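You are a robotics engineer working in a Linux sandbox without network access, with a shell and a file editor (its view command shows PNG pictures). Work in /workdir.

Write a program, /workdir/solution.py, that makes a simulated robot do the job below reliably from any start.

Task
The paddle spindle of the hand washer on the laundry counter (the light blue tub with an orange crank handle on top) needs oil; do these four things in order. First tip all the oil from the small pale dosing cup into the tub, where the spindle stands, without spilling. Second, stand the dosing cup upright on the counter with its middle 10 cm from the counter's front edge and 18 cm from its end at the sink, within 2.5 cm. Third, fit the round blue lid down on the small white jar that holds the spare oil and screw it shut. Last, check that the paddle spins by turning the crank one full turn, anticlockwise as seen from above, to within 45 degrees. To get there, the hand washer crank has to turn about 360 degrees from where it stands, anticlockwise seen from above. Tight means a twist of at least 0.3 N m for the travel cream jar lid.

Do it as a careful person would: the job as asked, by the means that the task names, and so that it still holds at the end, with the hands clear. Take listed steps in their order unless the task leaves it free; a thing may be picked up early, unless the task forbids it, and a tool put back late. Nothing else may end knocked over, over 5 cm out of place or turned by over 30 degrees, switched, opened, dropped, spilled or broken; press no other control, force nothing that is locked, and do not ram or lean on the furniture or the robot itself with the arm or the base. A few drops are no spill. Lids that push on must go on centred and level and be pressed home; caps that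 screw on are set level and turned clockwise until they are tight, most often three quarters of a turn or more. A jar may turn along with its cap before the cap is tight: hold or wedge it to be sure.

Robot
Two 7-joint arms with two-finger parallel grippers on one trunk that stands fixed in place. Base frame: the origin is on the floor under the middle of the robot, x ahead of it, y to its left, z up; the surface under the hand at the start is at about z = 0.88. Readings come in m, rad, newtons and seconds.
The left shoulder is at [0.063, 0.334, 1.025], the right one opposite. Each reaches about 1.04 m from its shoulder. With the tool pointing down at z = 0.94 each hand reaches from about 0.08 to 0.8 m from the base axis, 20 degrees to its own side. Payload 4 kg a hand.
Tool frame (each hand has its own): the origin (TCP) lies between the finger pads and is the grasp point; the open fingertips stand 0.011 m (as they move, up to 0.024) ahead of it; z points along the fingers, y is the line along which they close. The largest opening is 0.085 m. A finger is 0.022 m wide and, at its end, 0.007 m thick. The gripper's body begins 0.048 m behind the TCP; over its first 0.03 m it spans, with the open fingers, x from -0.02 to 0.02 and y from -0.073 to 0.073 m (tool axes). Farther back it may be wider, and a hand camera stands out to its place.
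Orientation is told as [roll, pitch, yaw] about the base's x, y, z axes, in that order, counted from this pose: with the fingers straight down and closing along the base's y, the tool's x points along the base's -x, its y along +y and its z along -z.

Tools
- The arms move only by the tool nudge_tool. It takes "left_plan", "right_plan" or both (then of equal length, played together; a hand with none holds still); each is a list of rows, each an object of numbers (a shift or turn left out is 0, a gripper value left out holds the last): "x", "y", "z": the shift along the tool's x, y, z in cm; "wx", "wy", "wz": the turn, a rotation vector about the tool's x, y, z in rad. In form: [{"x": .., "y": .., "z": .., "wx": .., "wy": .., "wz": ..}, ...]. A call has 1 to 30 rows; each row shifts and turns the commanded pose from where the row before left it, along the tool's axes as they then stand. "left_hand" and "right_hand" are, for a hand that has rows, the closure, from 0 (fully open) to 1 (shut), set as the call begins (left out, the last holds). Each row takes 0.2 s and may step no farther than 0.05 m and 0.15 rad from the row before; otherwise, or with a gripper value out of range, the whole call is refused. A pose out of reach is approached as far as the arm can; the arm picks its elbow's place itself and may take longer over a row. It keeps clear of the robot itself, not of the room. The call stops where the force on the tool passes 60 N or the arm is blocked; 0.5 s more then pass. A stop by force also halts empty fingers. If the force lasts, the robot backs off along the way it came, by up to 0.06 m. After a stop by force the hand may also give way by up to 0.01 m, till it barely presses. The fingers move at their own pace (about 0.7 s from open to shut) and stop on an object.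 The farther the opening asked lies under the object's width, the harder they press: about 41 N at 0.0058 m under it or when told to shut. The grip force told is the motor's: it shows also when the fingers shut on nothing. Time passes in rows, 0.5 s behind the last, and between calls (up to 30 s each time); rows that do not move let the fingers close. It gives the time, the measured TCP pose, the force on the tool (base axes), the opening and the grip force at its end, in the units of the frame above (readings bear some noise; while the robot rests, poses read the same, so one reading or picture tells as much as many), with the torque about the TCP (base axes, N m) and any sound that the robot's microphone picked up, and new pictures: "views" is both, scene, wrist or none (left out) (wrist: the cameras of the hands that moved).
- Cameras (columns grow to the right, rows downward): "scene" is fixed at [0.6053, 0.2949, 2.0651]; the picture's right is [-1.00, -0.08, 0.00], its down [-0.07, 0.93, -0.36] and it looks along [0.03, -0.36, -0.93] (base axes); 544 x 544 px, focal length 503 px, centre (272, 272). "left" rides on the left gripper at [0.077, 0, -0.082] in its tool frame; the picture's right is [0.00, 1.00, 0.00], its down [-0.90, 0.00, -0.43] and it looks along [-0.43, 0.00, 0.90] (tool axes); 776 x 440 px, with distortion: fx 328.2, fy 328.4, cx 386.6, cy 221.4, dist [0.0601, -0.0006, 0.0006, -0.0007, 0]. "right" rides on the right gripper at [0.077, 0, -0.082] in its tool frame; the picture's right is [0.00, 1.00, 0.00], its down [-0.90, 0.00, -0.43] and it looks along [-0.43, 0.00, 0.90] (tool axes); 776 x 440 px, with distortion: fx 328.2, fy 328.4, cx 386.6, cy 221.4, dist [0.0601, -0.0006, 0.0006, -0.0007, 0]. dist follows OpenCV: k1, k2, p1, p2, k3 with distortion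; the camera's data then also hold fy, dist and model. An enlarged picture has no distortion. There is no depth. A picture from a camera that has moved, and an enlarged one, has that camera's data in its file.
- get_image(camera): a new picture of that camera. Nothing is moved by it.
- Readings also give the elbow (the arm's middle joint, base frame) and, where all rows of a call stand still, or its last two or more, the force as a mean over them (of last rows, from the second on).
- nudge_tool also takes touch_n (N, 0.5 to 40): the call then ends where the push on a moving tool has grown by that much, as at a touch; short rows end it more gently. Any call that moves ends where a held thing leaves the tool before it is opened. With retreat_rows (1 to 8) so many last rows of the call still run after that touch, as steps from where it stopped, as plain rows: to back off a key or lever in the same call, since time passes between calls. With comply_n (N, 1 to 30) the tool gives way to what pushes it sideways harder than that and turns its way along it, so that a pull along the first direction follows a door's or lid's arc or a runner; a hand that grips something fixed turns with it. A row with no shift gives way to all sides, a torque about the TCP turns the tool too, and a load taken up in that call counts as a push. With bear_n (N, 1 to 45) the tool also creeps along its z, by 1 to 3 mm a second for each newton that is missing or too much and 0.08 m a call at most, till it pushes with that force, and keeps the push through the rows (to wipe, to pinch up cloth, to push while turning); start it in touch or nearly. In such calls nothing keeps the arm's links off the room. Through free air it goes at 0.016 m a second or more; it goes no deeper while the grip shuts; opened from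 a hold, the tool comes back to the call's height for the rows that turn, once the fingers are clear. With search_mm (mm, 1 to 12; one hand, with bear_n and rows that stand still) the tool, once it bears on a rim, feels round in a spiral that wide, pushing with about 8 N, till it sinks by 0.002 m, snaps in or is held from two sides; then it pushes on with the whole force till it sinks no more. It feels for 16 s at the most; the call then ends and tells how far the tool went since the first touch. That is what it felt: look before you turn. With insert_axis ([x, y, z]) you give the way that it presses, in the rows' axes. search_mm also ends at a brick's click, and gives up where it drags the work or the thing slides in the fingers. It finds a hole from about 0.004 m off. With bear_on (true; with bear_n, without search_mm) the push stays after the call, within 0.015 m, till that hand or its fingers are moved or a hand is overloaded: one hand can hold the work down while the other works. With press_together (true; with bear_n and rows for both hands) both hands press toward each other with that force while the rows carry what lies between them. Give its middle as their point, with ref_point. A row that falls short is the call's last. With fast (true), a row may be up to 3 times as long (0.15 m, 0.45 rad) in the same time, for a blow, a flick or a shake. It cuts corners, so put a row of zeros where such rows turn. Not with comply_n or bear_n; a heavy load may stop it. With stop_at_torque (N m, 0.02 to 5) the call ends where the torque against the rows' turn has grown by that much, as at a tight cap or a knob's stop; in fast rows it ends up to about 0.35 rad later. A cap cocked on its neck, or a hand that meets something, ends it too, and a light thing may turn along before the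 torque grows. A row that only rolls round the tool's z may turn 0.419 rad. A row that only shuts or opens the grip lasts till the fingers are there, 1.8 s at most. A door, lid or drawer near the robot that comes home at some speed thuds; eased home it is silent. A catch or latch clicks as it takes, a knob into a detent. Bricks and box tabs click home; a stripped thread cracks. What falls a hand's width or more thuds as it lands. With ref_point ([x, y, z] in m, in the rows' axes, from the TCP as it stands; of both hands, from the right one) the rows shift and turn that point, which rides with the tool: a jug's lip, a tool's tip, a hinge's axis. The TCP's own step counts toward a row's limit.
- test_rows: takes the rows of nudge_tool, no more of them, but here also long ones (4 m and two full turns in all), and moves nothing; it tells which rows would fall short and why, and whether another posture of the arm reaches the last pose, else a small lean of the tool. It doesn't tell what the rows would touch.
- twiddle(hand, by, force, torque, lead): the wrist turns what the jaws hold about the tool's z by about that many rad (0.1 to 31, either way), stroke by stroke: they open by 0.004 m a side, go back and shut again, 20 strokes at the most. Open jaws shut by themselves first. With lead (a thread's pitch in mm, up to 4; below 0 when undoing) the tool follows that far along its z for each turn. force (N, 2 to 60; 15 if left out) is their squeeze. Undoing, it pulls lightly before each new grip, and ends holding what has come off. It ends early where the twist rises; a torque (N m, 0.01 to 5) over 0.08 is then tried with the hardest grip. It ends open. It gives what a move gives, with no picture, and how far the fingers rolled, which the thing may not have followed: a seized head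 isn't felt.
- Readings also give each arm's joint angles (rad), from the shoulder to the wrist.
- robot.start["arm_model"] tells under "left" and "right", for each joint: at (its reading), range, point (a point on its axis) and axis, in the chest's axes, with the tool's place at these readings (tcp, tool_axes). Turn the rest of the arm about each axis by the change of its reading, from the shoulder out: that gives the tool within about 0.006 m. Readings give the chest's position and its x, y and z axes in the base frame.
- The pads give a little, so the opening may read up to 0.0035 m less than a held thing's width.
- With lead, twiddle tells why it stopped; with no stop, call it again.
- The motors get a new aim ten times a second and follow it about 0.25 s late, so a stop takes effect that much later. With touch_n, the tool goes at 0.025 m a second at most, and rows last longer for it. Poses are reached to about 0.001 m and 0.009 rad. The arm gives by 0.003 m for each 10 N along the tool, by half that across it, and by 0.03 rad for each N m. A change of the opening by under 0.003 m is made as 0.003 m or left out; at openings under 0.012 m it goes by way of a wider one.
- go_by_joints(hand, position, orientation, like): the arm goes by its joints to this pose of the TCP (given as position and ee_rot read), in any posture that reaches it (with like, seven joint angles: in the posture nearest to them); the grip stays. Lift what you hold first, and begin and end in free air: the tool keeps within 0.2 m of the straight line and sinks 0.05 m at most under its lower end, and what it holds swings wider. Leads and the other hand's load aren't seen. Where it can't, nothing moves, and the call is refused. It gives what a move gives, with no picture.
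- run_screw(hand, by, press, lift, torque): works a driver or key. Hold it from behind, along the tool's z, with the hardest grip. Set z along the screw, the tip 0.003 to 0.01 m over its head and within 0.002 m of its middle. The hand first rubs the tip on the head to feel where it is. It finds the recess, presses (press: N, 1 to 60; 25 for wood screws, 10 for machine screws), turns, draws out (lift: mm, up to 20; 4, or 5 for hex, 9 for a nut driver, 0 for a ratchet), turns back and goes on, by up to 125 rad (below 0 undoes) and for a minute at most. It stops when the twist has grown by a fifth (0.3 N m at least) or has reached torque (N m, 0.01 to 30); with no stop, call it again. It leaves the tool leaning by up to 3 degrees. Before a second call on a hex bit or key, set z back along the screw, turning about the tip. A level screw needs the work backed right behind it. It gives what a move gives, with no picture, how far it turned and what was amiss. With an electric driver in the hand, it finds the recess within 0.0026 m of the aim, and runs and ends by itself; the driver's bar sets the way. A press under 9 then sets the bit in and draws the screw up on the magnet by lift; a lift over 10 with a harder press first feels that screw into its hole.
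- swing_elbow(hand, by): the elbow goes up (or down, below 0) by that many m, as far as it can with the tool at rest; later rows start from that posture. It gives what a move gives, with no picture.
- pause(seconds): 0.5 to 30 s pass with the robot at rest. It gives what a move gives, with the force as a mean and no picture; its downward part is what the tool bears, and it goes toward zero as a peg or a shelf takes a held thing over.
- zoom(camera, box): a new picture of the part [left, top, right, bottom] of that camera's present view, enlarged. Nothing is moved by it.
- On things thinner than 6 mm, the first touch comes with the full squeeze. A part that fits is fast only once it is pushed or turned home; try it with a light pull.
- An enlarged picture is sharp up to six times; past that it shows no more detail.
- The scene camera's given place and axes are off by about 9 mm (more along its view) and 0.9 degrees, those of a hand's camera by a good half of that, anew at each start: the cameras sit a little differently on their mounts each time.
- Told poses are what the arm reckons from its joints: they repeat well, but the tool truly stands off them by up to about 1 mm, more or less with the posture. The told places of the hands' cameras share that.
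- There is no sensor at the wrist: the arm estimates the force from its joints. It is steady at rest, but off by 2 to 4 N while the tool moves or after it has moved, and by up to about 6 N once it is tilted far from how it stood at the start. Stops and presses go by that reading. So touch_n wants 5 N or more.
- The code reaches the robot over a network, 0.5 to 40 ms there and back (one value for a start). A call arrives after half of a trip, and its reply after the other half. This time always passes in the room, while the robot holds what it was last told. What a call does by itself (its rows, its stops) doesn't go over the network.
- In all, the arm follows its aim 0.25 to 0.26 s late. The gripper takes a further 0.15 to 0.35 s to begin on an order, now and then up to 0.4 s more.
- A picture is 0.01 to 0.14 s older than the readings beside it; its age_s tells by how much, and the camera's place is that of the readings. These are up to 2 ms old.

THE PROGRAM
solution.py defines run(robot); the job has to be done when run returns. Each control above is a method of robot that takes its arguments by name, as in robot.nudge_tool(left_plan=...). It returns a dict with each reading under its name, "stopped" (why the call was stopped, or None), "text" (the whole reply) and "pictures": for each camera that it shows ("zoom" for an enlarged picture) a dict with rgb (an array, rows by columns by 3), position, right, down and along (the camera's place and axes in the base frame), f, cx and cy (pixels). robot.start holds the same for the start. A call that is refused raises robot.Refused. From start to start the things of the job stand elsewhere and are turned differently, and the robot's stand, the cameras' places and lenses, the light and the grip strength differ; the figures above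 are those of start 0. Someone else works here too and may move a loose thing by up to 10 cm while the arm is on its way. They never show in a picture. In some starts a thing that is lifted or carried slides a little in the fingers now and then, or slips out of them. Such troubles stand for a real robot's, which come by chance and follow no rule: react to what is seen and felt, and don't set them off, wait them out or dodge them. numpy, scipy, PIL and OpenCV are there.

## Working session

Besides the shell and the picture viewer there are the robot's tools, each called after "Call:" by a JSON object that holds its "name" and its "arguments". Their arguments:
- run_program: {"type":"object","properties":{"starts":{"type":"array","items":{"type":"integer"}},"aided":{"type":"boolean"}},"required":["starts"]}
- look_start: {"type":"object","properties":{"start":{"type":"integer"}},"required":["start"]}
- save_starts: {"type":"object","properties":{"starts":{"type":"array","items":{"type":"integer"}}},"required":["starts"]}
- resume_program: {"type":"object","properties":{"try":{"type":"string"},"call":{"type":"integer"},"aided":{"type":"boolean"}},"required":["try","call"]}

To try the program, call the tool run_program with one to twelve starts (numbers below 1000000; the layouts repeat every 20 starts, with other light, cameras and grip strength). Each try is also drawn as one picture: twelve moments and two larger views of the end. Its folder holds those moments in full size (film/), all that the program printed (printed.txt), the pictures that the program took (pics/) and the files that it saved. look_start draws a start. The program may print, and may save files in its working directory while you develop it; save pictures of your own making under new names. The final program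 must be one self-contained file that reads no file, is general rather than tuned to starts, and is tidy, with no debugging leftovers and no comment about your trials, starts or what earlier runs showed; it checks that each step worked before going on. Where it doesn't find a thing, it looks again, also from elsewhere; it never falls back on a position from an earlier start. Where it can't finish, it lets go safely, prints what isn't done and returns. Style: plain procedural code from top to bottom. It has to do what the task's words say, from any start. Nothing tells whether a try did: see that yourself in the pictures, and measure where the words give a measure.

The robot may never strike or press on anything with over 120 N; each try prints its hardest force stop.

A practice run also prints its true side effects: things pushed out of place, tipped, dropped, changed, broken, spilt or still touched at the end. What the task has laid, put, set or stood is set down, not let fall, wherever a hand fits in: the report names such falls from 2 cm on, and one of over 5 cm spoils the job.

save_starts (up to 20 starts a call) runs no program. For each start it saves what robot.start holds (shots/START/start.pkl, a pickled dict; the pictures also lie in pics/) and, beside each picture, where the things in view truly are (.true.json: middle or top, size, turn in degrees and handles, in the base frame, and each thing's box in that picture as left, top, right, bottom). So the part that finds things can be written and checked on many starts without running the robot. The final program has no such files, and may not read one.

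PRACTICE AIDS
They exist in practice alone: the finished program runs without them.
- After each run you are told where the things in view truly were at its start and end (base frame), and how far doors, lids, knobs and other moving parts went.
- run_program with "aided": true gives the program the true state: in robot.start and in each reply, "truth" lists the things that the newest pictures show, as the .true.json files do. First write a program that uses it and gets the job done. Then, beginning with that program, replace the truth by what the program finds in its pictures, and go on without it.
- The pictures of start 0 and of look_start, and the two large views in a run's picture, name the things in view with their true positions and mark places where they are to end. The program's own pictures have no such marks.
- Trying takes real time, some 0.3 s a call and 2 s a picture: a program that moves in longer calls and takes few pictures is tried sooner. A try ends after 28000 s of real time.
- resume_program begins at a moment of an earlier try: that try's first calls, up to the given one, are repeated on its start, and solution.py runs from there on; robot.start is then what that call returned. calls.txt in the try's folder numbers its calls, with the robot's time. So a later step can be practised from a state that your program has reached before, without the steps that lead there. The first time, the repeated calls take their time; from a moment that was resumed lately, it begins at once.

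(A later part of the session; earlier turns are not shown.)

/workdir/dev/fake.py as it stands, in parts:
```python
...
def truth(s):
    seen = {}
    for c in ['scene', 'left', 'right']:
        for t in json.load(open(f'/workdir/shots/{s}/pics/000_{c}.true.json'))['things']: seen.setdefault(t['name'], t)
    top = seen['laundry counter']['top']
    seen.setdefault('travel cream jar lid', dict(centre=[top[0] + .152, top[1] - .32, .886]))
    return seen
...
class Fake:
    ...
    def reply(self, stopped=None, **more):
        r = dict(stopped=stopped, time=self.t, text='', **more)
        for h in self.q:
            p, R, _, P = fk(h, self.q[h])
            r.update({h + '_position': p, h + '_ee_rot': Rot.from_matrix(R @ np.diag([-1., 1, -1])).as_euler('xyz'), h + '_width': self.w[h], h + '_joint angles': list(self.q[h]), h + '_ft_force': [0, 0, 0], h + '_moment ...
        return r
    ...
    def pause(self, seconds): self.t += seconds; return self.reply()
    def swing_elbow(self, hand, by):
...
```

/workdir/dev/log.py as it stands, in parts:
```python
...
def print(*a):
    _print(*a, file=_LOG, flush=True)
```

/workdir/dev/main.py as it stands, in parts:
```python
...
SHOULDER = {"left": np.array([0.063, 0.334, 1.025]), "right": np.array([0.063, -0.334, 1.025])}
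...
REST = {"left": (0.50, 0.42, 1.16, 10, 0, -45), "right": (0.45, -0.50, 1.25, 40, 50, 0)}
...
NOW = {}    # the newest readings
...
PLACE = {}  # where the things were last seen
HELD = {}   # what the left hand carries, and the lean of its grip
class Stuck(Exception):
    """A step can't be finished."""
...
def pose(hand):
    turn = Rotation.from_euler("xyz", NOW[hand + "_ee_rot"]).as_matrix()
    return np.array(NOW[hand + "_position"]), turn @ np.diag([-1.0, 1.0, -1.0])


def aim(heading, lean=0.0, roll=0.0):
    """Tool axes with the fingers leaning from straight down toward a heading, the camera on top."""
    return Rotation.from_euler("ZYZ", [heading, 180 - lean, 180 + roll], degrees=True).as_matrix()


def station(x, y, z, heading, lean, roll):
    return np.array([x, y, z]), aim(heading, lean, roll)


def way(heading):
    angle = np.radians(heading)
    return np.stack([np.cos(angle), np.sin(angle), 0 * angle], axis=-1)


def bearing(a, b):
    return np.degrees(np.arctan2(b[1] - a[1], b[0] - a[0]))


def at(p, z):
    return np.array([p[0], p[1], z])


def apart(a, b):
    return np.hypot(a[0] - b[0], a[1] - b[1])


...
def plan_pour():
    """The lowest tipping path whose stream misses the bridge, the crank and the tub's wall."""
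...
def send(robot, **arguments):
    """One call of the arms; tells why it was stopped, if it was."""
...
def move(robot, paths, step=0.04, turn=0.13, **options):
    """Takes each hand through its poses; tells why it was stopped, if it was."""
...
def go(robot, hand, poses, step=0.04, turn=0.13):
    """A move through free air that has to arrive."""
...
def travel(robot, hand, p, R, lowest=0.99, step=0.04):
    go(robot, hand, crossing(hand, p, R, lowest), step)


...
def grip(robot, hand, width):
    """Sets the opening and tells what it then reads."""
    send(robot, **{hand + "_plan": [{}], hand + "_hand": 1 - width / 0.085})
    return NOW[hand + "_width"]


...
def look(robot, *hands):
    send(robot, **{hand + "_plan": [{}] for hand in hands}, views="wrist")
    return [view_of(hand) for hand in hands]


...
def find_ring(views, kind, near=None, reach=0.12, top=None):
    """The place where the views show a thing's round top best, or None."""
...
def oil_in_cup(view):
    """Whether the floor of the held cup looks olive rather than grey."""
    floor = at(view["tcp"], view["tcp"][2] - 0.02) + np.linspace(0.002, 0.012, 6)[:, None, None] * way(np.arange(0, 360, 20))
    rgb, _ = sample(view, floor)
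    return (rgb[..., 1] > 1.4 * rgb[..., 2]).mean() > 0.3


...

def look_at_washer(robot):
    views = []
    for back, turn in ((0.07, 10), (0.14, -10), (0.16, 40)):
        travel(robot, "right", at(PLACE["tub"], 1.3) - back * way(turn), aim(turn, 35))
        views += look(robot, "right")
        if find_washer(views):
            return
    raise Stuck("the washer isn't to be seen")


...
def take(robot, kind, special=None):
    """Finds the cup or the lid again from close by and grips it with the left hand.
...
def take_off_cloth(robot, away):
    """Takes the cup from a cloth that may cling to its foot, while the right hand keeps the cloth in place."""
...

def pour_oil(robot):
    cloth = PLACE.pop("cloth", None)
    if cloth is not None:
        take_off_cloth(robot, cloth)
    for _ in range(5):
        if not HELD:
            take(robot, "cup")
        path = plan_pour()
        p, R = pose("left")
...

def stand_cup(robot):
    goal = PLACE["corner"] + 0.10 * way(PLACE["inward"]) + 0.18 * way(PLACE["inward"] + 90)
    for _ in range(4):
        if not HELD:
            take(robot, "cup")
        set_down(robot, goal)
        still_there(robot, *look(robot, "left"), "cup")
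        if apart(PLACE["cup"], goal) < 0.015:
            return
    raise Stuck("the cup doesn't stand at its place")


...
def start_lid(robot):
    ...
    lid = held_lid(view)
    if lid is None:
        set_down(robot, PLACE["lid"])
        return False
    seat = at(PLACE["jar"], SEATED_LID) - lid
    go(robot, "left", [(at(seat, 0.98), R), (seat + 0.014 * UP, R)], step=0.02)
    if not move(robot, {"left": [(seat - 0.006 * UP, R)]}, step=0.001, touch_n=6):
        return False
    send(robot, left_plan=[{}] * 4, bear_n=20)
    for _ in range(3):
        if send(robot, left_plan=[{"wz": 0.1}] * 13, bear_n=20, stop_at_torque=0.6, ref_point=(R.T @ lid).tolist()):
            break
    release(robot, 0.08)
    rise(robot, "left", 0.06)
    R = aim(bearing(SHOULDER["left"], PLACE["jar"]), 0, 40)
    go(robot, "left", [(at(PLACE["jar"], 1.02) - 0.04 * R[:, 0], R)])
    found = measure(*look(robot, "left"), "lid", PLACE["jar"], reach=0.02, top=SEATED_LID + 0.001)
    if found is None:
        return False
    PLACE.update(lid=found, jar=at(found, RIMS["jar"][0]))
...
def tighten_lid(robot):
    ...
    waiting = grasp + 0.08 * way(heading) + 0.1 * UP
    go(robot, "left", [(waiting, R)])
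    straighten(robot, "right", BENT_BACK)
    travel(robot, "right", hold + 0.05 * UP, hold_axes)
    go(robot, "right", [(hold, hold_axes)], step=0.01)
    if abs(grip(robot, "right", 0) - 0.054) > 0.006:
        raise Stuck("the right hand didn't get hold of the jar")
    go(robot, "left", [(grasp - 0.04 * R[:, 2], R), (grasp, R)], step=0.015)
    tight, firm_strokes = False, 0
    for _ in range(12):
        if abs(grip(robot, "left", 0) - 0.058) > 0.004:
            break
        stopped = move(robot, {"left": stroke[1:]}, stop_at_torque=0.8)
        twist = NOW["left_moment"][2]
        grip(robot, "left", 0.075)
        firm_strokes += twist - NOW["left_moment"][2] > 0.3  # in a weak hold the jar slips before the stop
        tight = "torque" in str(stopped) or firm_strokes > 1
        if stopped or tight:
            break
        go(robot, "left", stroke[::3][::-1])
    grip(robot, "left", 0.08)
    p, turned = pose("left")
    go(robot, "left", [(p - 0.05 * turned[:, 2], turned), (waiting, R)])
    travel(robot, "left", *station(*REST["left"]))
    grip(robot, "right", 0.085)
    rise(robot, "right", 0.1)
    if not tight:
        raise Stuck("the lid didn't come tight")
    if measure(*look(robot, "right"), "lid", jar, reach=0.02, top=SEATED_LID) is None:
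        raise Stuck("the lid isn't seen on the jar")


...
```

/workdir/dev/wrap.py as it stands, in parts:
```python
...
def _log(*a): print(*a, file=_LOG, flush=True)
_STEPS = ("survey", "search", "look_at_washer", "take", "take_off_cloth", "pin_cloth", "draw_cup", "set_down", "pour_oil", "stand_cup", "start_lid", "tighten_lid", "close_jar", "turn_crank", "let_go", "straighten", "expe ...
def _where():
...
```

```bash
cd /workdir/runs; cat > ../dev/lid.py <<'EOF'
import json, sys, numpy as np
for d in sys.argv[1:]:
    try: C = [json.loads(l) for l in open(d + '/calls.jsonl')]
    except FileNotFoundError: continue
    out = []
    for i, c in enumerate(C):
        kw, r = c['kw'], c['r']
        if c['tag'].startswith('start_lid') and 'bear_n' in kw: out.append(f"z{r['left_position'][2]:.3f}/{r['left_moment'][2]:.2f}" + ('!' if r['stopped'] else '')); g = r['left_finger_force']
        if c['tag'].startswith('tighten') and 'stop_at_torque' in kw:
            n = C[i + 1]['r']; out.append(f"[{r['left_moment'][2] - n['left_moment'][2]:.2f}" + (' stop' + r['stopped'].split('row ')[1].split()[0] if r['stopped'] and 'row' in r['stopped'] else '') + ']')
        if any('sound' in k or 'hear' in k for k in r): out.append('SOUND' + str([v for k, v in r.items() if 'sound' in k or 'hear' in k]))
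    Y = []
    for l in open(d + '/truth.jsonl'):
        t = json.loads(l); T = {x['name']: x for x in t['truth'] or []}
        if t['tag'] in ('start_lid', 'tighten_lid'): Y.append((T.get('travel cream jar', {}).get('yaw'), T.get('travel cream jar lid', {}).get('yaw')))
    if out: print(d[4:], f'g{g:.0f}', *out, Y)
EOF
python ../dev/lid.py 055_* 064_* 065_* 066_* 067_*; python - <<'EOF'
import json
C = [json.loads(l) for l in open('/workdir/runs/067_start128/calls.jsonl')]
print(C[103]['r'])
EOF
```

```text
start100 g36 z0.944/0.08 z0.943/0.06 z0.942/-0.03 z0.941/0.03 [0.17 stop27] [(11.0, 112.0), (7.0, -112.0), (5.0, -164.0)]
start101 g18 z0.942/-0.04 z0.938/0.08 z0.936/0.14 z0.934/0.16 [0.64] [0.06 stop14] [(125.0, 126.0), (123.0, -92.0), (94.0, -176.0)]
start102 g23 z0.944/0.04 z0.942/0.01 z0.941/-0.12 z0.940/0.01 [0.25] [0.02 stop12] [(-67.0, 110.0), (-70.0, -114.0), (-91.0, 177.0)]
start103 g41 z0.944/0.02 z0.943/0.04 z0.942/0.09 z0.942/0.13 [0.01 stop27] [(-123.0, 104.0), (-126.0, -119.0), (-128.0, -172.0)]
start104 g22 z0.942/0.09 z0.941/-0.13 z0.940/0.06 z0.939/0.22 [0.43] [0.06 stop9] [(146.0, 118.0), (144.0, -96.0), (137.0, -152.0)]
start105 g26 z0.944/-0.05 z0.943/0.14 z0.942/0.14 z0.941/0.05 [-0.10 stop26] [(108.0, 100.0), (105.0, -122.0), (104.0, -172.0)]
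start107 g25 z0.944/0.03 z0.943/0.13 z0.942/-0.01 z0.941/0.00 [-0.04 stop28] [(-77.0, 129.0), (-79.0, -94.0), (-84.0, -148.0)]
start110 g36 z0.943/-0.05 z0.943/0.02 z0.942/0.08 z0.941/0.13 [0.07 stop28] [(165.0, 118.0), (162.0, -105.0), (161.0, -156.0)]
start112 g34 z0.944/0.12 z0.943/0.15 z0.942/0.05 z0.941/0.01 [-0.06 stop28] [(106.0, 120.0), (103.0, -103.0), (101.0, -156.0)]
start114 g35 z0.944/-0.06 z0.943/-0.01 z0.942/-0.06 z0.941/0.05 [0.24 stop27] [(-114.0, 93.0), (-116.0, -129.0), (-118.0, 180.0)]
start117 g42 z0.944/0.32 z0.943/0.28 z0.942/0.16 z0.941/0.21 [0.05 stop28] [(123.0, 105.0), (118.0, -118.0), (116.0, -171.0)]
start108 g31 z0.943/0.05 z0.942/0.02 z0.941/0.26 z0.940/0.12 [-0.02 stop30] [(-86.0, 119.0), (-88.0, -103.0), (-96.0, -160.0)]
start115 g24 z0.943/-0.01 z0.942/0.05 z0.941/0.01 z0.940/-0.02 [0.04 stop29] [(-17.0, 116.0), (-19.0, -107.0), (-25.0, -161.0)]
start129 g42 z0.944/0.00 z0.943/0.01 z0.943/0.09 z0.942/0.16 [0.00 stop29] [(114.0, 101.0), (109.0, -122.0), (108.0, -175.0)]
start126 g34 z0.943/-0.02 z0.942/0.15 z0.941/0.14 z0.940/0.07 [-0.02 stop24] [(85.0, 76.0), (79.0, -147.0), (79.0, 167.0)]
start128 g18 z0.941/-0.09 z0.931/0.08 z0.919/0.18 z0.911/0.16 [0.23] [0.54] [-0.10 stop15] [(-86.0, 120.0), (-110.0, -91.0), (-142.0, 154.0)]
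start131 g37 z0.945/0.14 z0.943/0.19 z0.943/0.19 z0.942/0.14 [0.08 stop28] [(89.0, 115.0), (87.0, -109.0), (86.0, -159.0)]
start133 g30 z0.944/0.11 z0.942/0.18 z0.942/0.06 z0.941/0.18 [0.04 stop27] [(26.0, 124.0), (23.0, -100.0), (21.0, -152.0)]
start134 g33 z0.943/-0.15 z0.942/0.10 z0.941/0.14 z0.941/0.05 [0.11 stop28] [(-114.0, 92.0), (-118.0, -131.0), (-119.0, 177.0)]
start135 g23 z0.944/0.00 z0.943/0.15 z0.942/0.12 z0.940/0.11 [-0.05 stop22] [(-17.0, 116.0), (-19.0, -106.0), (-20.0, -148.0)]
start136 g25 z0.943/-0.07 z0.942/-0.09 z0.942/0.00 z0.940/-0.18 [0.67] [-0.02 stop8] [(21.0, 121.0), (19.0, -102.0), (-3.0, -173.0)]
start138 g28 z0.944/0.02 z0.942/0.35 z0.942/0.25 z0.941/0.21 [0.04 stop29] [(41.0, 114.0), (37.0, -110.0), (31.0, -166.0)]
start139 g29 z0.943/0.04 z0.943/0.21 z0.942/0.13 z0.941/0.06 [-0.12 stop28] [(135.0, 104.0), (132.0, -120.0), (129.0, -172.0)]
{'stopped': 'stopped in row 15 (left hand): the torque grew by the amount asked; the commanded pose is now the measured one', 'time': 264.1, 'left_position': [0.4286, 0.3863, 0.9426], 'left_ee_rot': [0.004, -0.525, -1.971], 'left_ft_force': [-0.1, 1.3, -0.1], 'left_moment': [-0.01, 0.37, -0.04], 'left_width': 0.0568, 'left_finger_force': 19.4, 'left_joint angles': [-0.374, 0.529, 0.099, 1.644, -0.387, 1.403, -0.552], 'left_elbow': [0.2561, 0.4131, 1.388], 'right_position': [0.4207, 0.3684, 0.9024], 'right_ee_rot': [0.0, 1.091, -2.07], 'right_ft_force': [3.1, 1.9, 1.1], 'right_moment': [-0.13, 0.51, 0.2], 'right_width': 0.052, 'right_finger_force': 17.5, 'right_joint angles': [0.902, 0.908, -0.332, 1.614, -0.33, -0.489, 0.506], 'right_elbow': [0.2689, -0.0739, 1.2861], "left joints allow a turn about the tool's z of": [5.236, -3.142], 'chest position': [0.0, 0.0001, 1.025], 'chest axes': [[1.0, 0.0, 0.0],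 [0.0, 1.0, 0.0], [0.0, 0.0, 1.0]], 'stopped in row 15 (left hand)': 'the torque grew by the amount asked; the commanded pose is now the measured one'}
```

```bash
cd /workdir/runs; python - <<'EOF'
import json, glob, numpy as np
for f in sorted(glob.glob('*/truth.jsonl')):
    last = {}
    for l in open(f):
        try: t = json.loads(l)
        except Exception: continue
        for x in t.get('truth') or []:
            if x['name'] in ('hand washer', 'travel cream jar', 'scouring sponge', 'red sock') and 'centre' in x:
                o = last.get(x['name'])
                if o and np.linalg.norm(np.array(o[0]) - x['centre']) > 0.025: print(f, x['name'], o, '->', x['centre'], t['time'], t['tag'], t.get('hands'))
                last[x['name']] = (x['centre'], t['time'], t['tag'])
EOF
grep -l "someone\|Someone" */*.txt | head; ls 067_start133 067_start133/film
```

```text
007_start8/truth.jsonl travel cream jar ([0.426, 0.375, 0.903], 96.8, 'screw') -> [0.423, 0.375, 0.991] 109.1 lid seen {'left': [[0.4225, 0.3751, 1.0], [0.0, 0.009, -3.042], 0.0096], 'right': [[0.2999, -0.5193, 1.22], [0.005, 0.0, 2.618], 0.0851]}
007_start8/truth.jsonl travel cream jar ([0.423, 0.375, 0.991], 109.1, 'lid seen') -> [0.434, 0.375, 0.936] 132.5 tighten {'left': [[0.4332, 0.3809, 0.9417], [0.003, -0.515, -2.553], 0.0], 'right': [[0.4176, 0.3657, 0.8996], [-0.009, 1.087, -2.061], 0.0]}
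007_start8/truth.jsonl travel cream jar ([0.434, 0.374, 0.934], 261.8, 'tighten') -> [0.459, 0.462, 1.122] 277.9 jar done {'left': [[0.4595, 0.4653, 1.1315], [-0.024, -0.518, -1.531], 0.0115], 'right': [[0.3963, 0.3226, 1.0222], [-0.001, 1.08, -2.038], 0.0851]}
040_start29/truth.jsonl hand washer ([0.636, -0.259, 0.98], 48.7, 'take') -> [0.7, -0.253, 0.98] 100.1 pour_oil {'left': [[0.5743, -0.1864, 1.2009], [-0.005, 0.784, 1.995], 0.0521], 'right': [[0.4502, -0.5, 1.2507], [0.002, 0.866, -2.445], 0.0851]}
055_start110/truth.jsonl hand washer ([0.677, -0.219, 0.98], 16.2, 'survey') -> [0.737, -0.228, 0.98] 36.3 take {'left': [[0.3089, -0.1872, 1.0012], [0.004, 0.961, 1.471], 0.0853], 'right': [[0.45, -0.5002, 1.2489], [-0.003, 0.873, -2.447], 0.0853]}
067_start133/truth.jsonl hand washer ([0.682, -0.169, 0.98], 16.5, 'survey') -> [0.661, -0.08, 0.98] 38.6 take {'left': [[0.3989, -0.0176, 0.9995], [-0.003, 0.96, 1.696], 0.0853], 'right': [[0.4488, -0.4997, 1.2502], [0.002, 0.873, -2.449], 0.0853]}
067_start133:
calls.jsonl
calls.txt
film
film.png
log.txt
pics
printed.txt
solution.py
truth.jsonl

067_start133/film:
00_0s.png
01_27s.png
02_43s.png
03_65s.png
04_82s.png
05_105s.png
06_121s.png
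07_144s.png
08_172s.png
09_208s.png
10_246s.png
11_295s.png
```

```bash
cd /workdir/runs; python - <<'EOF'
import json, glob, numpy as np
for f in sorted(glob.glob('*_start29/truth.jsonl')) + ['055_start110/truth.jsonl', '067_start133/truth.jsonl']:
    seen = []
    for l in open(f):
        t = json.loads(l)
        for x in t.get('truth') or []:
            if x['name'] == 'hand washer': seen.append((t['time'], x['centre'][:2]))
    C = [json.loads(l)['r'] for l in open(f.replace('truth', 'calls'))] if glob.glob(f.replace('truth', 'calls')) else []
    if not seen: continue
    c0 = np.r_[seen[0][1], 0.98]
    still = [t for t, c in seen if np.linalg.norm(c - c0[:2]) < .02]; moved = [t for t, c in seen if np.linalg.norm(c - c0[:2]) >= .02]
    d = lambda T: round(min([np.linalg.norm(r[h + '_position'] - c0) for r in C if r['time'] <= T for h in ('left', 'right')] or [9]), 3)
    print(f[:12], 'still until', max(still), d(max(still)), 'moved by', moved[:1], d(moved[0]) if moved else '')
EOF
```

```text
040_start29/ still until 48.7 0.305 moved by [100.1] 0.241
043_start29/ still until 52.1 0.306 moved by [] 
049_start29/ still until 0.0 9 moved by [] 
054_start29/ still until 0.0 9 moved by [] 
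059_start29/ still until 0.0 9 moved by [] 
060_start29/ still until 47.9 0.306 moved by [] 
061_start29/ still until 0.0 9 moved by [] 
055_start110 still until 16.2 0.355 moved by [36.3] 0.355
067_start133 still until 16.5 0.357 moved by [38.6] 0.322
```

```bash
cd /workdir/dev; python - <<'EOF'
s = open('main.py').read()
old = s[s.index('    tight, firm_strokes = False, 0'):s.index('    grip(robot, "left", 0.08)\n    p, turned')]
new = '''    firm_strokes = 0
    for _ in range(12):
        if abs(grip(robot, "left", 0) - 0.058) > 0.004:
            break
        stopped = move(robot, {"left": stroke[1:]}, stop_at_torque=0.8)
        if stopped and "torque" not in stopped:
            break
        twist = NOW["left_moment"][2]
        grip(robot, "left", 0.075)
        firm_strokes += bool(stopped) or twist - NOW["left_moment"][2] > 0.3  # in a weak hold the jar slips first
        if firm_strokes == 2:
            break
        go(robot, "left", stroke[:1])
'''
s = s.replace(old, new)
s = s.replace('''    if not tight:
        raise Stuck("the lid didn't come tight")''', '''    if firm_strokes < 2:
        raise Stuck("the lid didn't come tight")''')
s = s.replace('''    send(robot, left_plan=[{}] * 4, bear_n=20)
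    for _ in range(3):
        if send(robot, left_plan=[{"wz": 0.1}] * 13, bear_n=20, stop_at_torque=0.6, ref_point=(R.T @ lid).tolist()):
''', '''    press = float(np.clip(0.6 * NOW["left_finger_force"], 10, 20))  # any more would slide the fingers down the lid
    send(robot, left_plan=[{}] * 4, bear_n=press)
    for _ in range(3):
        if send(robot, left_plan=[{"wz": 0.1}] * 13, bear_n=press, stop_at_torque=0.6, ref_point=(R.T @ lid).tolist()):
''')
old = s[s.index('def pour_oil(robot):'):s.index('def stand_cup(robot):')]
new = '''def tip_cup(robot):
    """Tips the held cup over the tub and rights it again; tells whether the tub still stood there for it."""
    path = plan_pour()
    p, R = pose("left")
    outward = bearing(SHOULDER["left"], PLACE["tub"])
    side = np.sign(np.cross(p - SHOULDER["left"], R[:, 2])[2])
    above = at(SHOULDER["left"], 1.2) + 0.73 * way(outward)
    travel(robot, "left", above, aim(outward + 20 * side, HELD["cup"]), step=0.025)
    if washer_moved(robot):
        return False
    go(robot, "left", [(above, path[0][1])])
    NOW.update(robot.swing_elbow(hand="left", by=0.2))
    travel(robot, "left", *path[0], lowest=1.17, step=0.02)
    moved = washer_moved(robot)
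    if not moved:
        go(robot, "left", path[1:], step=0.01, turn=0.05)
        NOW.update(robot.pause(seconds=4))
        go(robot, "left", path[::-1], step=0.01, turn=0.05)
    travel(robot, "left", above, path[0][1], lowest=1.17)
    return not moved


def pour_oil(robot):
    cloth = PLACE.pop("cloth", None)
    if cloth is not None:
        take_off_cloth(robot, cloth)
    for _ in range(5):
        if not HELD:
            take(robot, "cup")
        if not tip_cup(robot):
            travel(robot, "left", *station(0.42, 0.15, 1.2, -20, HELD["cup"], 0), step=0.025)
            look_at_washer(robot)
            go(robot, "right", [station(*REST["right"])])
        elif not oil_in_cup(*look(robot, "left")):
            return
    raise Stuck("oil is left in the cup")


'''
s = s.replace(old, new)
s = s.replace('''def look_at_washer(robot):''', '''def washer_moved(robot):
    tub = find_ring(look(robot, "left", "right"), "tub", PLACE["tub"])
    return tub is None or apart(tub, PLACE["tub"]) > 0.012


def look_at_washer(robot):''')
open('main.py', 'w').write(s)
w = open('wrap.py').read().replace('"pour_oil",', '"pour_oil", "tip_cup",'); open('wrap.py', 'w').write(w)
w = open('fake.py').read().replace('"pour_oil",', '"pour_oil", "tip_cup",').replace("h + '_ft_force': [0, 0, 0],", "h + '_ft_force': [0, 0, 0], h + '_finger_force': 30,"); open('fake.py', 'w').write(w)
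EOF
S="(0,9)" timeout 300 python fake.py 0 1 v; cat main.py wrap.py > ../solution.py
```

```text
(0, 0) t285 resets (6, [1.17]) OK []  
(9, 0) t356 resets (10, [1.16]) OK []  
{'straighten:286r q4': 1, 'take_off_cloth:705r q4': 1, 'take_off_cloth:707r q4': 1}
failed 0 of 2
```

Call:
{"name": "run_program", "arguments": {"starts": [101], "aided": true}}

```text
start 101: the program ran to its end; ended at 293 s after 120 calls; force stops 0; side effects: none; picture: runs/068_start101/film.png
truly, at the start (base frame, m): dosing cup middle [0.399, -0.189, 0.908], turned -79.0 degrees; hand washer middle [0.618, -0.17, 0.98], turned -90.0 degrees; laundry counter top [0.378, 0.38, 0.88], turned -90.0 degrees; travel cream jar middle [0.269, 0.353, 0.903], turned 125.0 degrees; hand washer crank middle [0.591, -0.17, 1.028], turned to -0.0 degrees (shut 0.0, open 360.0); blue sock middle [0.378, 0.085, 0.883], its own corners [[0.428, 0.161, 0.883], [0.369, 0.184, 0.883], [0.3, 0.018, 0.883], [0.356, -0.029, 0.883]], 100% lying open; scouring sponge middle [0.35, -0.32, 0.896]; red sock middle [0.486, 0.304, 0.883], its own corners [[0.507, 0.392, 0.883], [0.444, 0.394, 0.883], [0.436, 0.214, 0.883], [0.505, 0.189, 0.883]], 100% lying open; travel cream jar lid middle [0.53, 0.06, 0.886], turned 90.0 degrees; laundry soap bar middle [0.61, 0.17, 0.893], turned 90.0 degrees
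truly, at the end (base frame, m): dosing cup middle [0.33, -0.188, 0.908], turned -143.0 degrees; hand washer middle [0.617, -0.17, 0.98], turned -90.0 degrees; laundry counter top [0.378, 0.38, 0.88], turned -90.0 degrees; travel cream jar middle [0.266, 0.345, 0.903], turned 91.0 degrees; hand washer crank middle [0.591, -0.17, 1.028], turned to 358.1 degrees (shut 0.0, open 360.0); canvas shoe middle [0.65, 0.48, 0.943], turned 98.0 degrees; red sock middle [0.486, 0.304, 0.883], its own corners [[0.507, 0.392, 0.883], [0.444, 0.394, 0.883], [0.436, 0.214, 0.883], [0.505, 0.189, 0.883]], 100% lying open; green flannel middle [0.387, 0.553, 0.883], its own corners [[0.525, 0.411, 0.886], [0.531, 0.67, 0.888], [0.267, 0.684, 0.883], [0.259, 0.424, 0.883]], 100% lying open; travel cream jar lid middle [0.266, 0.345, 0.925], turned -176.0 degrees; laundry soap bar middle [0.61, 0.17, 0.893], turned 90.0 degrees; mould remover spray trigger middle [0.817, 0.0, 1.105], turned to -0.0 degrees (shut 0.0, open 20.0); scrubbing brush middle [0.73, 0.167, 0.922], turned 95.0 degrees; mould remover spray middle [0.78, 0.0, 1.015], turned -180.0 degrees
truly, parts that move: hand washer crank turns from 0 (shut) to 360 (open) degrees: -0 at the start, -1.2 to 358.1 on the way, 358.1 at the end; mould remover spray trigger turns from 0 (shut) to 20 (open) degrees: -0 at the start, -0 to -0 on the way, -0 at the end; tap spout turns from 0 (shut) to 60 (open) degrees: 0 at the start, 0 to 0 on the way, 0 at the end; top middle laundry counter drawer slides from 0 (shut) to 380 (open) mm: 0 at the start, 0 to 0 on the way, 0 at the end
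Done: pour the oil into the tub.
Done: stand the cup at its place.
Done: screw the lid on the jar.
Done: turn the crank once.
```

```bash
cd /workdir/runs; python ../dev/lid.py 068_*; grep -E "find_ring tub|tip_cup|tighten_lid" 068_start101/log.txt | sed -E 's/q \[[^]]*\] //; s/the commanded pose.*//' | cut -c1-190
```

```text
start101 g20 z0.944/0.03 z0.943/-0.02 z0.942/0.09 z0.941/0.04 [0.26] [-0.04 stop9] [-0.35 stop12] [(125.0, 125.0), (117.0, -97.0), (91.0, -176.0)]
  > find_ring tub [ 0.609 -0.167  1.04 ] ERR [-1.  3.] 0.3s
23 tip_cup:722 l t47.2 [0.6005, -0.1571, 1.1997] F [-1.2, -0.9, 0.6] M [0.16, -0.13, 0.29] w 0.053 18.4 {left: 26} 
24 tip_cup:723 l t48.7 [0.6004, -0.1572, 1.1999] F [-1.2, -0.9, 0.4] M [0.15, -0.16, 0.32] w 0.053 18.4 {left: 1, right: 1, views: wrist} 
24 tip_cup:723 r t48.7 [0.4492, -0.5014, 1.2493] F [2.7, -1.1, -2.3] M [0.17, -0.19, 0.39] w 0.0853 0.0 {left: 1, right: 1, views: wrist} 
  > find_ring tub [ 0.6085 -0.1705  1.04  ] ERR [-1.5 -0.5] 0.1s
25 tip_cup:725 l t50.7 [0.6015, -0.1593, 1.2005] F [-1.6, -1.3, 1.4] M [0.19, -0.05, 0.37] w 0.053 18.7 {left: 7} 
26 tip_cup:726 l t53.5 [0.601, -0.1594, 1.1999] F [-2.3, -1.1, 0.9] M [0.12, -0.26, 0.29] w 0.053 18.5 {hand: left, by: 0.2} left hand out of reach, approached as far as the arm can: row 1
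26 tip_cup:726 r t53.5 [0.4492, -0.5014, 1.2493] F [2.3, -1.0, -2.3] M [0.18, -0.24, 0.32] w 0.0853 0.2 {hand: left, by: 0.2} left hand out of reach, approached as far as the arm can: row 1
27 tip_cup:727 l t55.6 [0.6168, -0.124, 1.1649] F [-0.9, -1.1, 1.5] M [0.14, -0.01, 0.14] w 0.053 18.8 {left: 8} 
28 tip_cup:728 l t56.3 [0.6167, -0.1241, 1.1649] F [-0.9, -1.1, 1.5] M [0.15, -0.01, 0.15] w 0.053 18.6 {left: 1, right: 1, views: wrist} 
28 tip_cup:728 r t56.3 [0.4492, -0.5014, 1.2493] F [2.3, -0.9, -2.2] M [0.16, -0.22, 0.32] w 0.0853 0.1 {left: 1, right: 1, views: wrist} 
  > find_ring tub [ 0.6085 -0.1705  1.04  ] ERR [-1.5 -0.5] 0.1s
29 tip_cup:730 l t63.0 [0.6205, -0.1406, 1.1674] F [-2.4, -0.9, 1.3] M [0.03, 0.0, 0.32] w 0.053 18.4 {left: 30} 
30 tip_cup:730 l t67.5 [0.6358, -0.1214, 1.1652] F [-2.6, -2.6, 1.6] M [0.26, -0.09, 0.58] w 0.053 18.7 {left: 20} 
31 tip_cup:731 l t72.0 [0.6364, -0.1209, 1.1652] F [-2.3, -2.6, 2.1] M [0.27, -0.17, 0.54] w 0.053 18.5 {seconds: 4} 
31 tip_cup:731 r t72.0 [0.4492, -0.5014, 1.2493] F [2.7, -1.0, -2.0] M [0.13, -0.21, 0.3] w 0.0853 0.0 {seconds: 4} 
32 tip_cup:732 l t78.5 [0.6166, -0.1426, 1.1625] F [-1.3, -1.0, 1.3] M [0.23, -0.13, 0.36] w 0.053 18.7 {left: 30} 
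33 tip_cup:732 l t83.2 [0.6162, -0.1244, 1.1652] F [-0.9, -1.4, 1.6] M [0.16, -0.09, 0.18] w 0.053 19.0 {left: 21} 
34 tip_cup:733 l t85.3 [0.6006, -0.1595, 1.2003] F [-2.3, -0.4, 0.4] M [0.16, -0.27, 0.38] w 0.053 18.8 {left: 8} 
65 tighten_lid:816 l t150.6 [0.2911, 0.4372, 1.0413] F [-1.6, -1.4, 0.4] M [0.05, -0.56, 0.2] w 0.0799 0.0 {left: 19} 
69 tighten_lid:818 r t171.8 [0.2689, 0.3441, 0.9491] F [2.0, -0.1, 0.6] M [-0.11, 0.17, 0.3] w 0.0853 0.1 {right: 27} 
70 tighten_lid:819 r t173.3 [0.2675, 0.3436, 0.902] F [0.2, 0.8, -0.8] M [-0.11, -0.17, 0.15] w 0.0853 0.2 {right: 5} 
71 tighten_lid:820 r t175.1 [0.2676, 0.3432, 0.9019] F [1.3, 1.4, -1.5] M [0.0, -0.25, 0.25] w 0.0561 19.5 {right: 1, right_hand: 1.0} 
72 tighten_lid:822 l t177.6 [0.2664, 0.3604, 0.9406] F [-0.9, -0.6, -0.4] M [0.03, -0.35, 0.21] w 0.0799 0.0 {left: 10} 
73 tighten_lid:825 l t179.4 [0.2674, 0.3609, 0.9409] F [0.1, -0.6, -0.1] M [0.09, -0.2, -0.04] w 0.0575 19.5 {left: 1, left_hand: 1.0} 
74 tighten_lid:827 l t188.8 [0.2754, 0.3557, 0.9412] F [2.0, -3.9, 0.9] M [-0.08, -0.23, 0.25] w 0.0575 20.1 {left: 30, stop_at_torque: 0.8} 
75 tighten_lid:831 l t190.9 [0.2757, 0.3553, 0.9408] F [-0.6, -0.2, 0.6] M [0.05, -0.32, -0.01] w 0.0748 0.0 {left: 1, left_hand: 0.118} 
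76 tighten_lid:835 l t193.0 [0.2671, 0.3626, 0.9408] F [-0.1, -1.3, 0.8] M [0.14, -0.11, -0.01] w 0.0748 0.0 {left: 8} 
77 tighten_lid:825 l t194.7 [0.2665, 0.3626, 0.9412] F [-3.2, -2.0, 1.2] M [0.15, -0.27, 0.13] w 0.0568 20.2 {left: 1, left_hand: 1.0} 
78 tighten_lid:827 l t197.7 [0.27, 0.3621, 0.9411] F [-2.4, -0.5, 1.0] M [0.23, -0.15, 0.11] w 0.0568 19.9 {left: 30, stop_at_torque: 0.8} stopped in row 9 (left hand): the torque grew by th
79 tighten_lid:831 l t198.8 [0.27, 0.3621, 0.9411] F [-1.0, -1.2, 1.1] M [0.25, -0.19, 0.15] w 0.0751 0.0 {left: 1, left_hand: 0.118} 
80 tighten_lid:835 l t199.7 [0.2679, 0.3603, 0.9416] F [-1.5, -0.3, 1.7] M [0.2, -0.24, 0.15] w 0.0751 0.1 {left: 2} 
81 tighten_lid:825 l t201.5 [0.2673, 0.3598, 0.9414] F [-3.1, -0.5, 1.2] M [0.03, -0.26, 0.28] w 0.0575 19.3 {left: 1, left_hand: 1.0} 
82 tighten_lid:827 l t206.0 [0.2723, 0.3612, 0.9414] F [-1.7, -1.0, 0.1] M [0.05, -0.37, -0.23] w 0.0568 19.0 {left: 30, stop_at_torque: 0.8} stopped in row 12 (left hand): the torque grew b
83 tighten_lid:831 l t207.1 [0.2714, 0.3621, 0.9413] F [-1.2, -0.9, 0.1] M [0.07, -0.3, 0.12] w 0.0751 0.0 {left: 1, left_hand: 0.118} 
84 tighten_lid:836 l t208.2 [0.2714, 0.362, 0.9414] F [-1.6, -0.2, 0.3] M [0.0, -0.31, 0.17] w 0.0802 0.0 {left: 1, left_hand: 0.059} 
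85 tighten_lid:838 l t209.8 [0.2911, 0.4367, 1.0415] F [-0.2, -0.5, 0.6] M [0.07, -0.2, 0.01] w 0.0802 0.1 {left: 5} 
86 tighten_lid:839 l t213.1 [0.501, 0.4199, 1.1589] F [-0.4, 0.4, -0.4] M [-0.22, -0.36, -0.05] w 0.0802 0.0 {left: 14} 
87 tighten_lid:840 r t214.2 [0.2686, 0.3416, 0.9023] F [0.1, -0.2, -0.5] M [0.18, -0.11, 0.16] w 0.0853 0.0 {right: 1, right_hand: 0.0} 
88 tighten_lid:841 r t215.7 [0.2684, 0.3418, 1.0019] F [0.8, 0.0, -1.0] M [0.06, -0.31, 0.24] w 0.0853 0.0 {right: 5} 
89 tighten_lid:844 r t216.4 [0.2684, 0.3418, 1.0022] F [0.8, 0.1, -1.3] M [0.04, -0.3, 0.26] w 0.0853 0.1 {right: 1, views: wrist} 
  > find_ring tub [ 0.609 -0.17   1.04 ] ERR [-1.  0.] 0.1s
  > find_ring tub [ 0.609 -0.17   1.04 ] ERR [0. 0.] 0.1s
```

View /workdir/runs/068_start101/film.png

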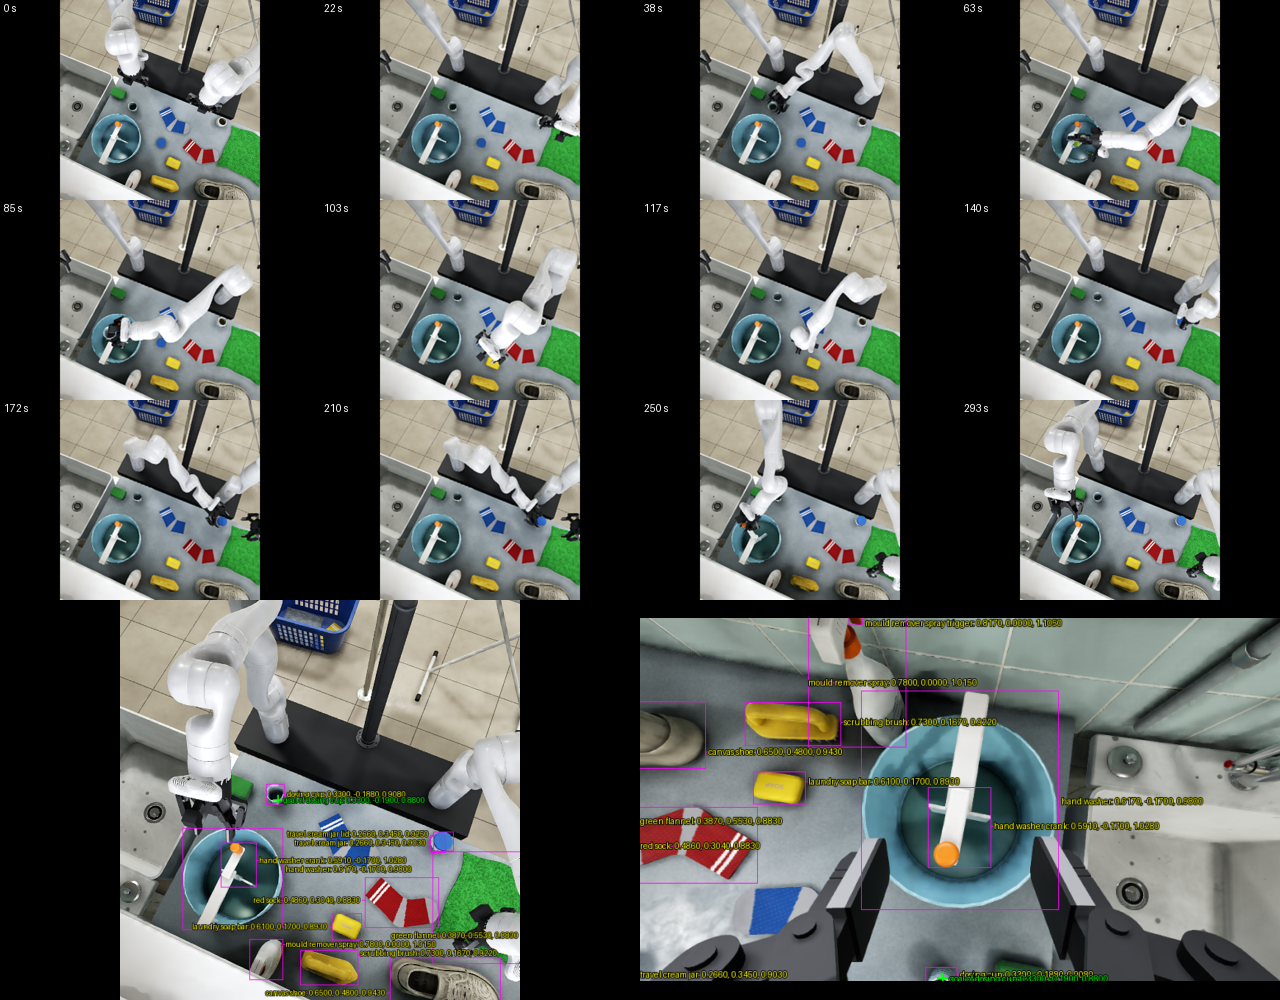

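```bash
cd /workdir/dev; cat > x15.py <<'EOF'

_cal, _sur, _n = calibrate, survey, []
def calibrate(views):
    r = _cal(views); _n.append(1)
    return r and len(_n) > 1
def survey(robot):
    _sur(robot)
    rng = np.random.default_rng(int(PLACE["jar"][1] * 1000))
    for kind in ("cup", "lid", "jar"):
        for _ in range(99):
            d = 0.1 * way(rng.uniform(0, 360))
            if apart(PLACE[kind] + d, SHOULDER["left"]) < 0.64 and apart(PLACE[kind] + d, PLACE["tub"]) > 0.2 and (PLACE[kind] + d)[0] > PLACE["corner"][0]: break
        PLACE[kind] = PLACE[kind] + d; print(kind, "told off by", np.round(d, 3))
def turn_crank(robot): pass
EOF
cat main.py x15.py wrap.py > ../solution.py
```

```text
(no output)
```

Call:
{"name": "run_program", "arguments": {"starts": [3,11], "aided": true}}

```text
start 3: the program ran to its end; ended at 284 s after 117 calls; force stops 0; side effects: none; picture: runs/069_start3/film.png
truly, at the start (base frame, m): dosing cup middle [0.309, -0.059, 0.908], turned 78.0 degrees; hand washer middle [0.635, -0.228, 0.98], turned 83.0 degrees; laundry counter top [0.428, 0.38, 0.88], turned -90.0 degrees; travel cream jar middle [0.352, 0.262, 0.903], turned -123.0 degrees; hand washer crank middle [0.662, -0.231, 1.028], turned to -0.0 degrees (shut 0.0, open 360.0); blue sock middle [0.428, 0.085, 0.883], its own corners [[0.478, 0.161, 0.883], [0.419, 0.184, 0.883], [0.35, 0.018, 0.883], [0.406, -0.029, 0.883]], 100% lying open; scouring sponge middle [0.4, -0.32, 0.896]; travel cream jar lid middle [0.58, 0.06, 0.886], turned 90.0 degrees; red sock middle [0.536, 0.304, 0.883], its own corners [[0.557, 0.392, 0.883], [0.494, 0.394, 0.883], [0.486, 0.214, 0.883], [0.555, 0.189, 0.883]], 100% lying open
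truly, at the end (base frame, m): dosing cup middle [0.38, -0.187, 0.908], turned 93.0 degrees; hand washer middle [0.692, -0.237, 0.98], turned 82.0 degrees; laundry counter top [0.428, 0.38, 0.88], turned -90.0 degrees; travel cream jar middle [0.355, 0.26, 0.903], turned -130.0 degrees; hand washer crank middle [0.718, -0.24, 1.028], turned to -0.0 degrees (shut 0.0, open 360.0); travel cream jar lid middle [0.355, 0.26, 0.924], turned -173.0 degrees; blue sock middle [0.428, 0.085, 0.883], its own corners [[0.478, 0.161, 0.883], [0.419, 0.184, 0.883], [0.35, 0.018, 0.883], [0.406, -0.029, 0.883]], 100% lying open; red sock middle [0.536, 0.304, 0.883], its own corners [[0.557, 0.392, 0.883], [0.494, 0.394, 0.883], [0.486, 0.214, 0.883], [0.555, 0.189, 0.883]], 100% lying open; green flannel middle [0.437, 0.553, 0.883], its own corners [[0.575, 0.411, 0.886], [0.581, 0.67, 0.888], [0.317, 0.684, 0.883], [0.309, 0.424, 0.883]], 100% lying open; canvas shoe middle [0.7, 0.48, 0.943], turned 98.0 degrees; laundry soap bar middle [0.66, 0.17, 0.893], turned 90.0 degrees; scrubbing brush middle [0.78, 0.167, 0.922], turned 95.0 degrees
truly, parts that move: hand washer crank turns from 0 (shut) to 360 (open) degrees: -0 at the start, -0 to -0 on the way, -0 at the end; tap spout turns from 0 (shut) to 60 (open) degrees: 0 at the start, 0 to 0 on the way, 0 at the end; right laundry counter door turns from 0 (shut) to 100 (open) degrees: 0 at the start, 0 to 0 on the way, 0 at the end; mould remover spray trigger turns from 0 (shut) to 20 (open) degrees: -0 at the start, -0 to -0 on the way, -0 at the end
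cup told off by [ 0.054 -0.084  0.   ]
lid told off by [-0.084 -0.054  0.   ]
jar told off by [ 0.076 -0.065  0.   ]
Done: pour the oil into the tub.
Done: stand the cup at its place.
Done: screw the lid on the jar.
Done: turn the crank once.

start 11: the program ran to its end; ended at 282 s after 122 calls; force stops 0; side effects: none; picture: runs/069_start11/film.png
truly, at the start (base frame, m): dosing cup middle [0.354, 0.142, 0.908], turned 63.0 degrees; hand washer middle [0.666, -0.234, 0.98], turned -178.0 degrees; laundry counter top [0.428, 0.38, 0.88], turned -90.0 degrees; travel cream jar middle [0.328, 0.29, 0.903], turned 89.0 degrees; hand washer crank middle [0.665, -0.207, 1.028], turned to -0.0 degrees (shut 0.0, open 360.0); blue sock middle [0.428, 0.085, 0.883], its own corners [[0.478, 0.161, 0.883], [0.419, 0.184, 0.883], [0.35, 0.018, 0.883], [0.406, -0.029, 0.883]], 100% lying open; scouring sponge middle [0.4, -0.32, 0.896]; red sock middle [0.536, 0.304, 0.883], its own corners [[0.557, 0.392, 0.883], [0.494, 0.394, 0.883], [0.486, 0.214, 0.883], [0.555, 0.189, 0.883]], 100% lying open
truly, at the end (base frame, m): dosing cup middle [0.38, -0.192, 0.908], turned 74.0 degrees; hand washer middle [0.666, -0.234, 0.98], turned -178.0 degrees; laundry counter top [0.428, 0.38, 0.88], turned -90.0 degrees; travel cream jar middle [0.331, 0.291, 0.903], turned 86.0 degrees; hand washer crank middle [0.665, -0.207, 1.028], turned to 0.0 degrees (shut 0.0, open 360.0); travel cream jar lid middle [0.331, 0.291, 0.924], turned -157.0 degrees; red sock middle [0.536, 0.304, 0.883], its own corners [[0.557, 0.392, 0.883], [0.494, 0.394, 0.883], [0.486, 0.214, 0.883], [0.555, 0.189, 0.883]], 100% lying open; blue sock middle [0.428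, 0.085, 0.883], its own corners [[0.478, 0.161, 0.883], [0.419, 0.184, 0.883], [0.35, 0.018, 0.883], [0.406, -0.029, 0.883]], 100% lying open; green flannel middle [0.437, 0.553, 0.883], its own corners [[0.575, 0.411, 0.886], [0.581, 0.67, 0.888], [0.317, 0.684, 0.883], [0.309, 0.424, 0.883]], 100% lying open; canvas shoe middle [0.7, 0.48, 0.943], turned 98.0 degrees; laundry soap bar middle [0.66, 0.17, 0.893], turned 90.0 degrees
truly, parts that move: hand washer crank turns from 0 (shut) to 360 (open) degrees: -0 at the start, -0 to -0 on the way, 0 at the end; tap spout turns from 0 (shut) to 60 (open) degrees: 0 at the start, 0 to 0 on the way, 0 at the end; mould remover spray trigger turns from 0 (shut) to 20 (open) degrees: -0 at the start, -0 to -0 on the way, -0 at the end
cup told off by [0.031 0.095 0.   ]
lid told off by [-0.056  0.083  0.   ]
jar told off by [0.069 0.073 0.   ]
Done: pour the oil into the tub.
Done: stand the cup at its place.
Done: screw the lid on the jar.
Done: turn the crank once.
```

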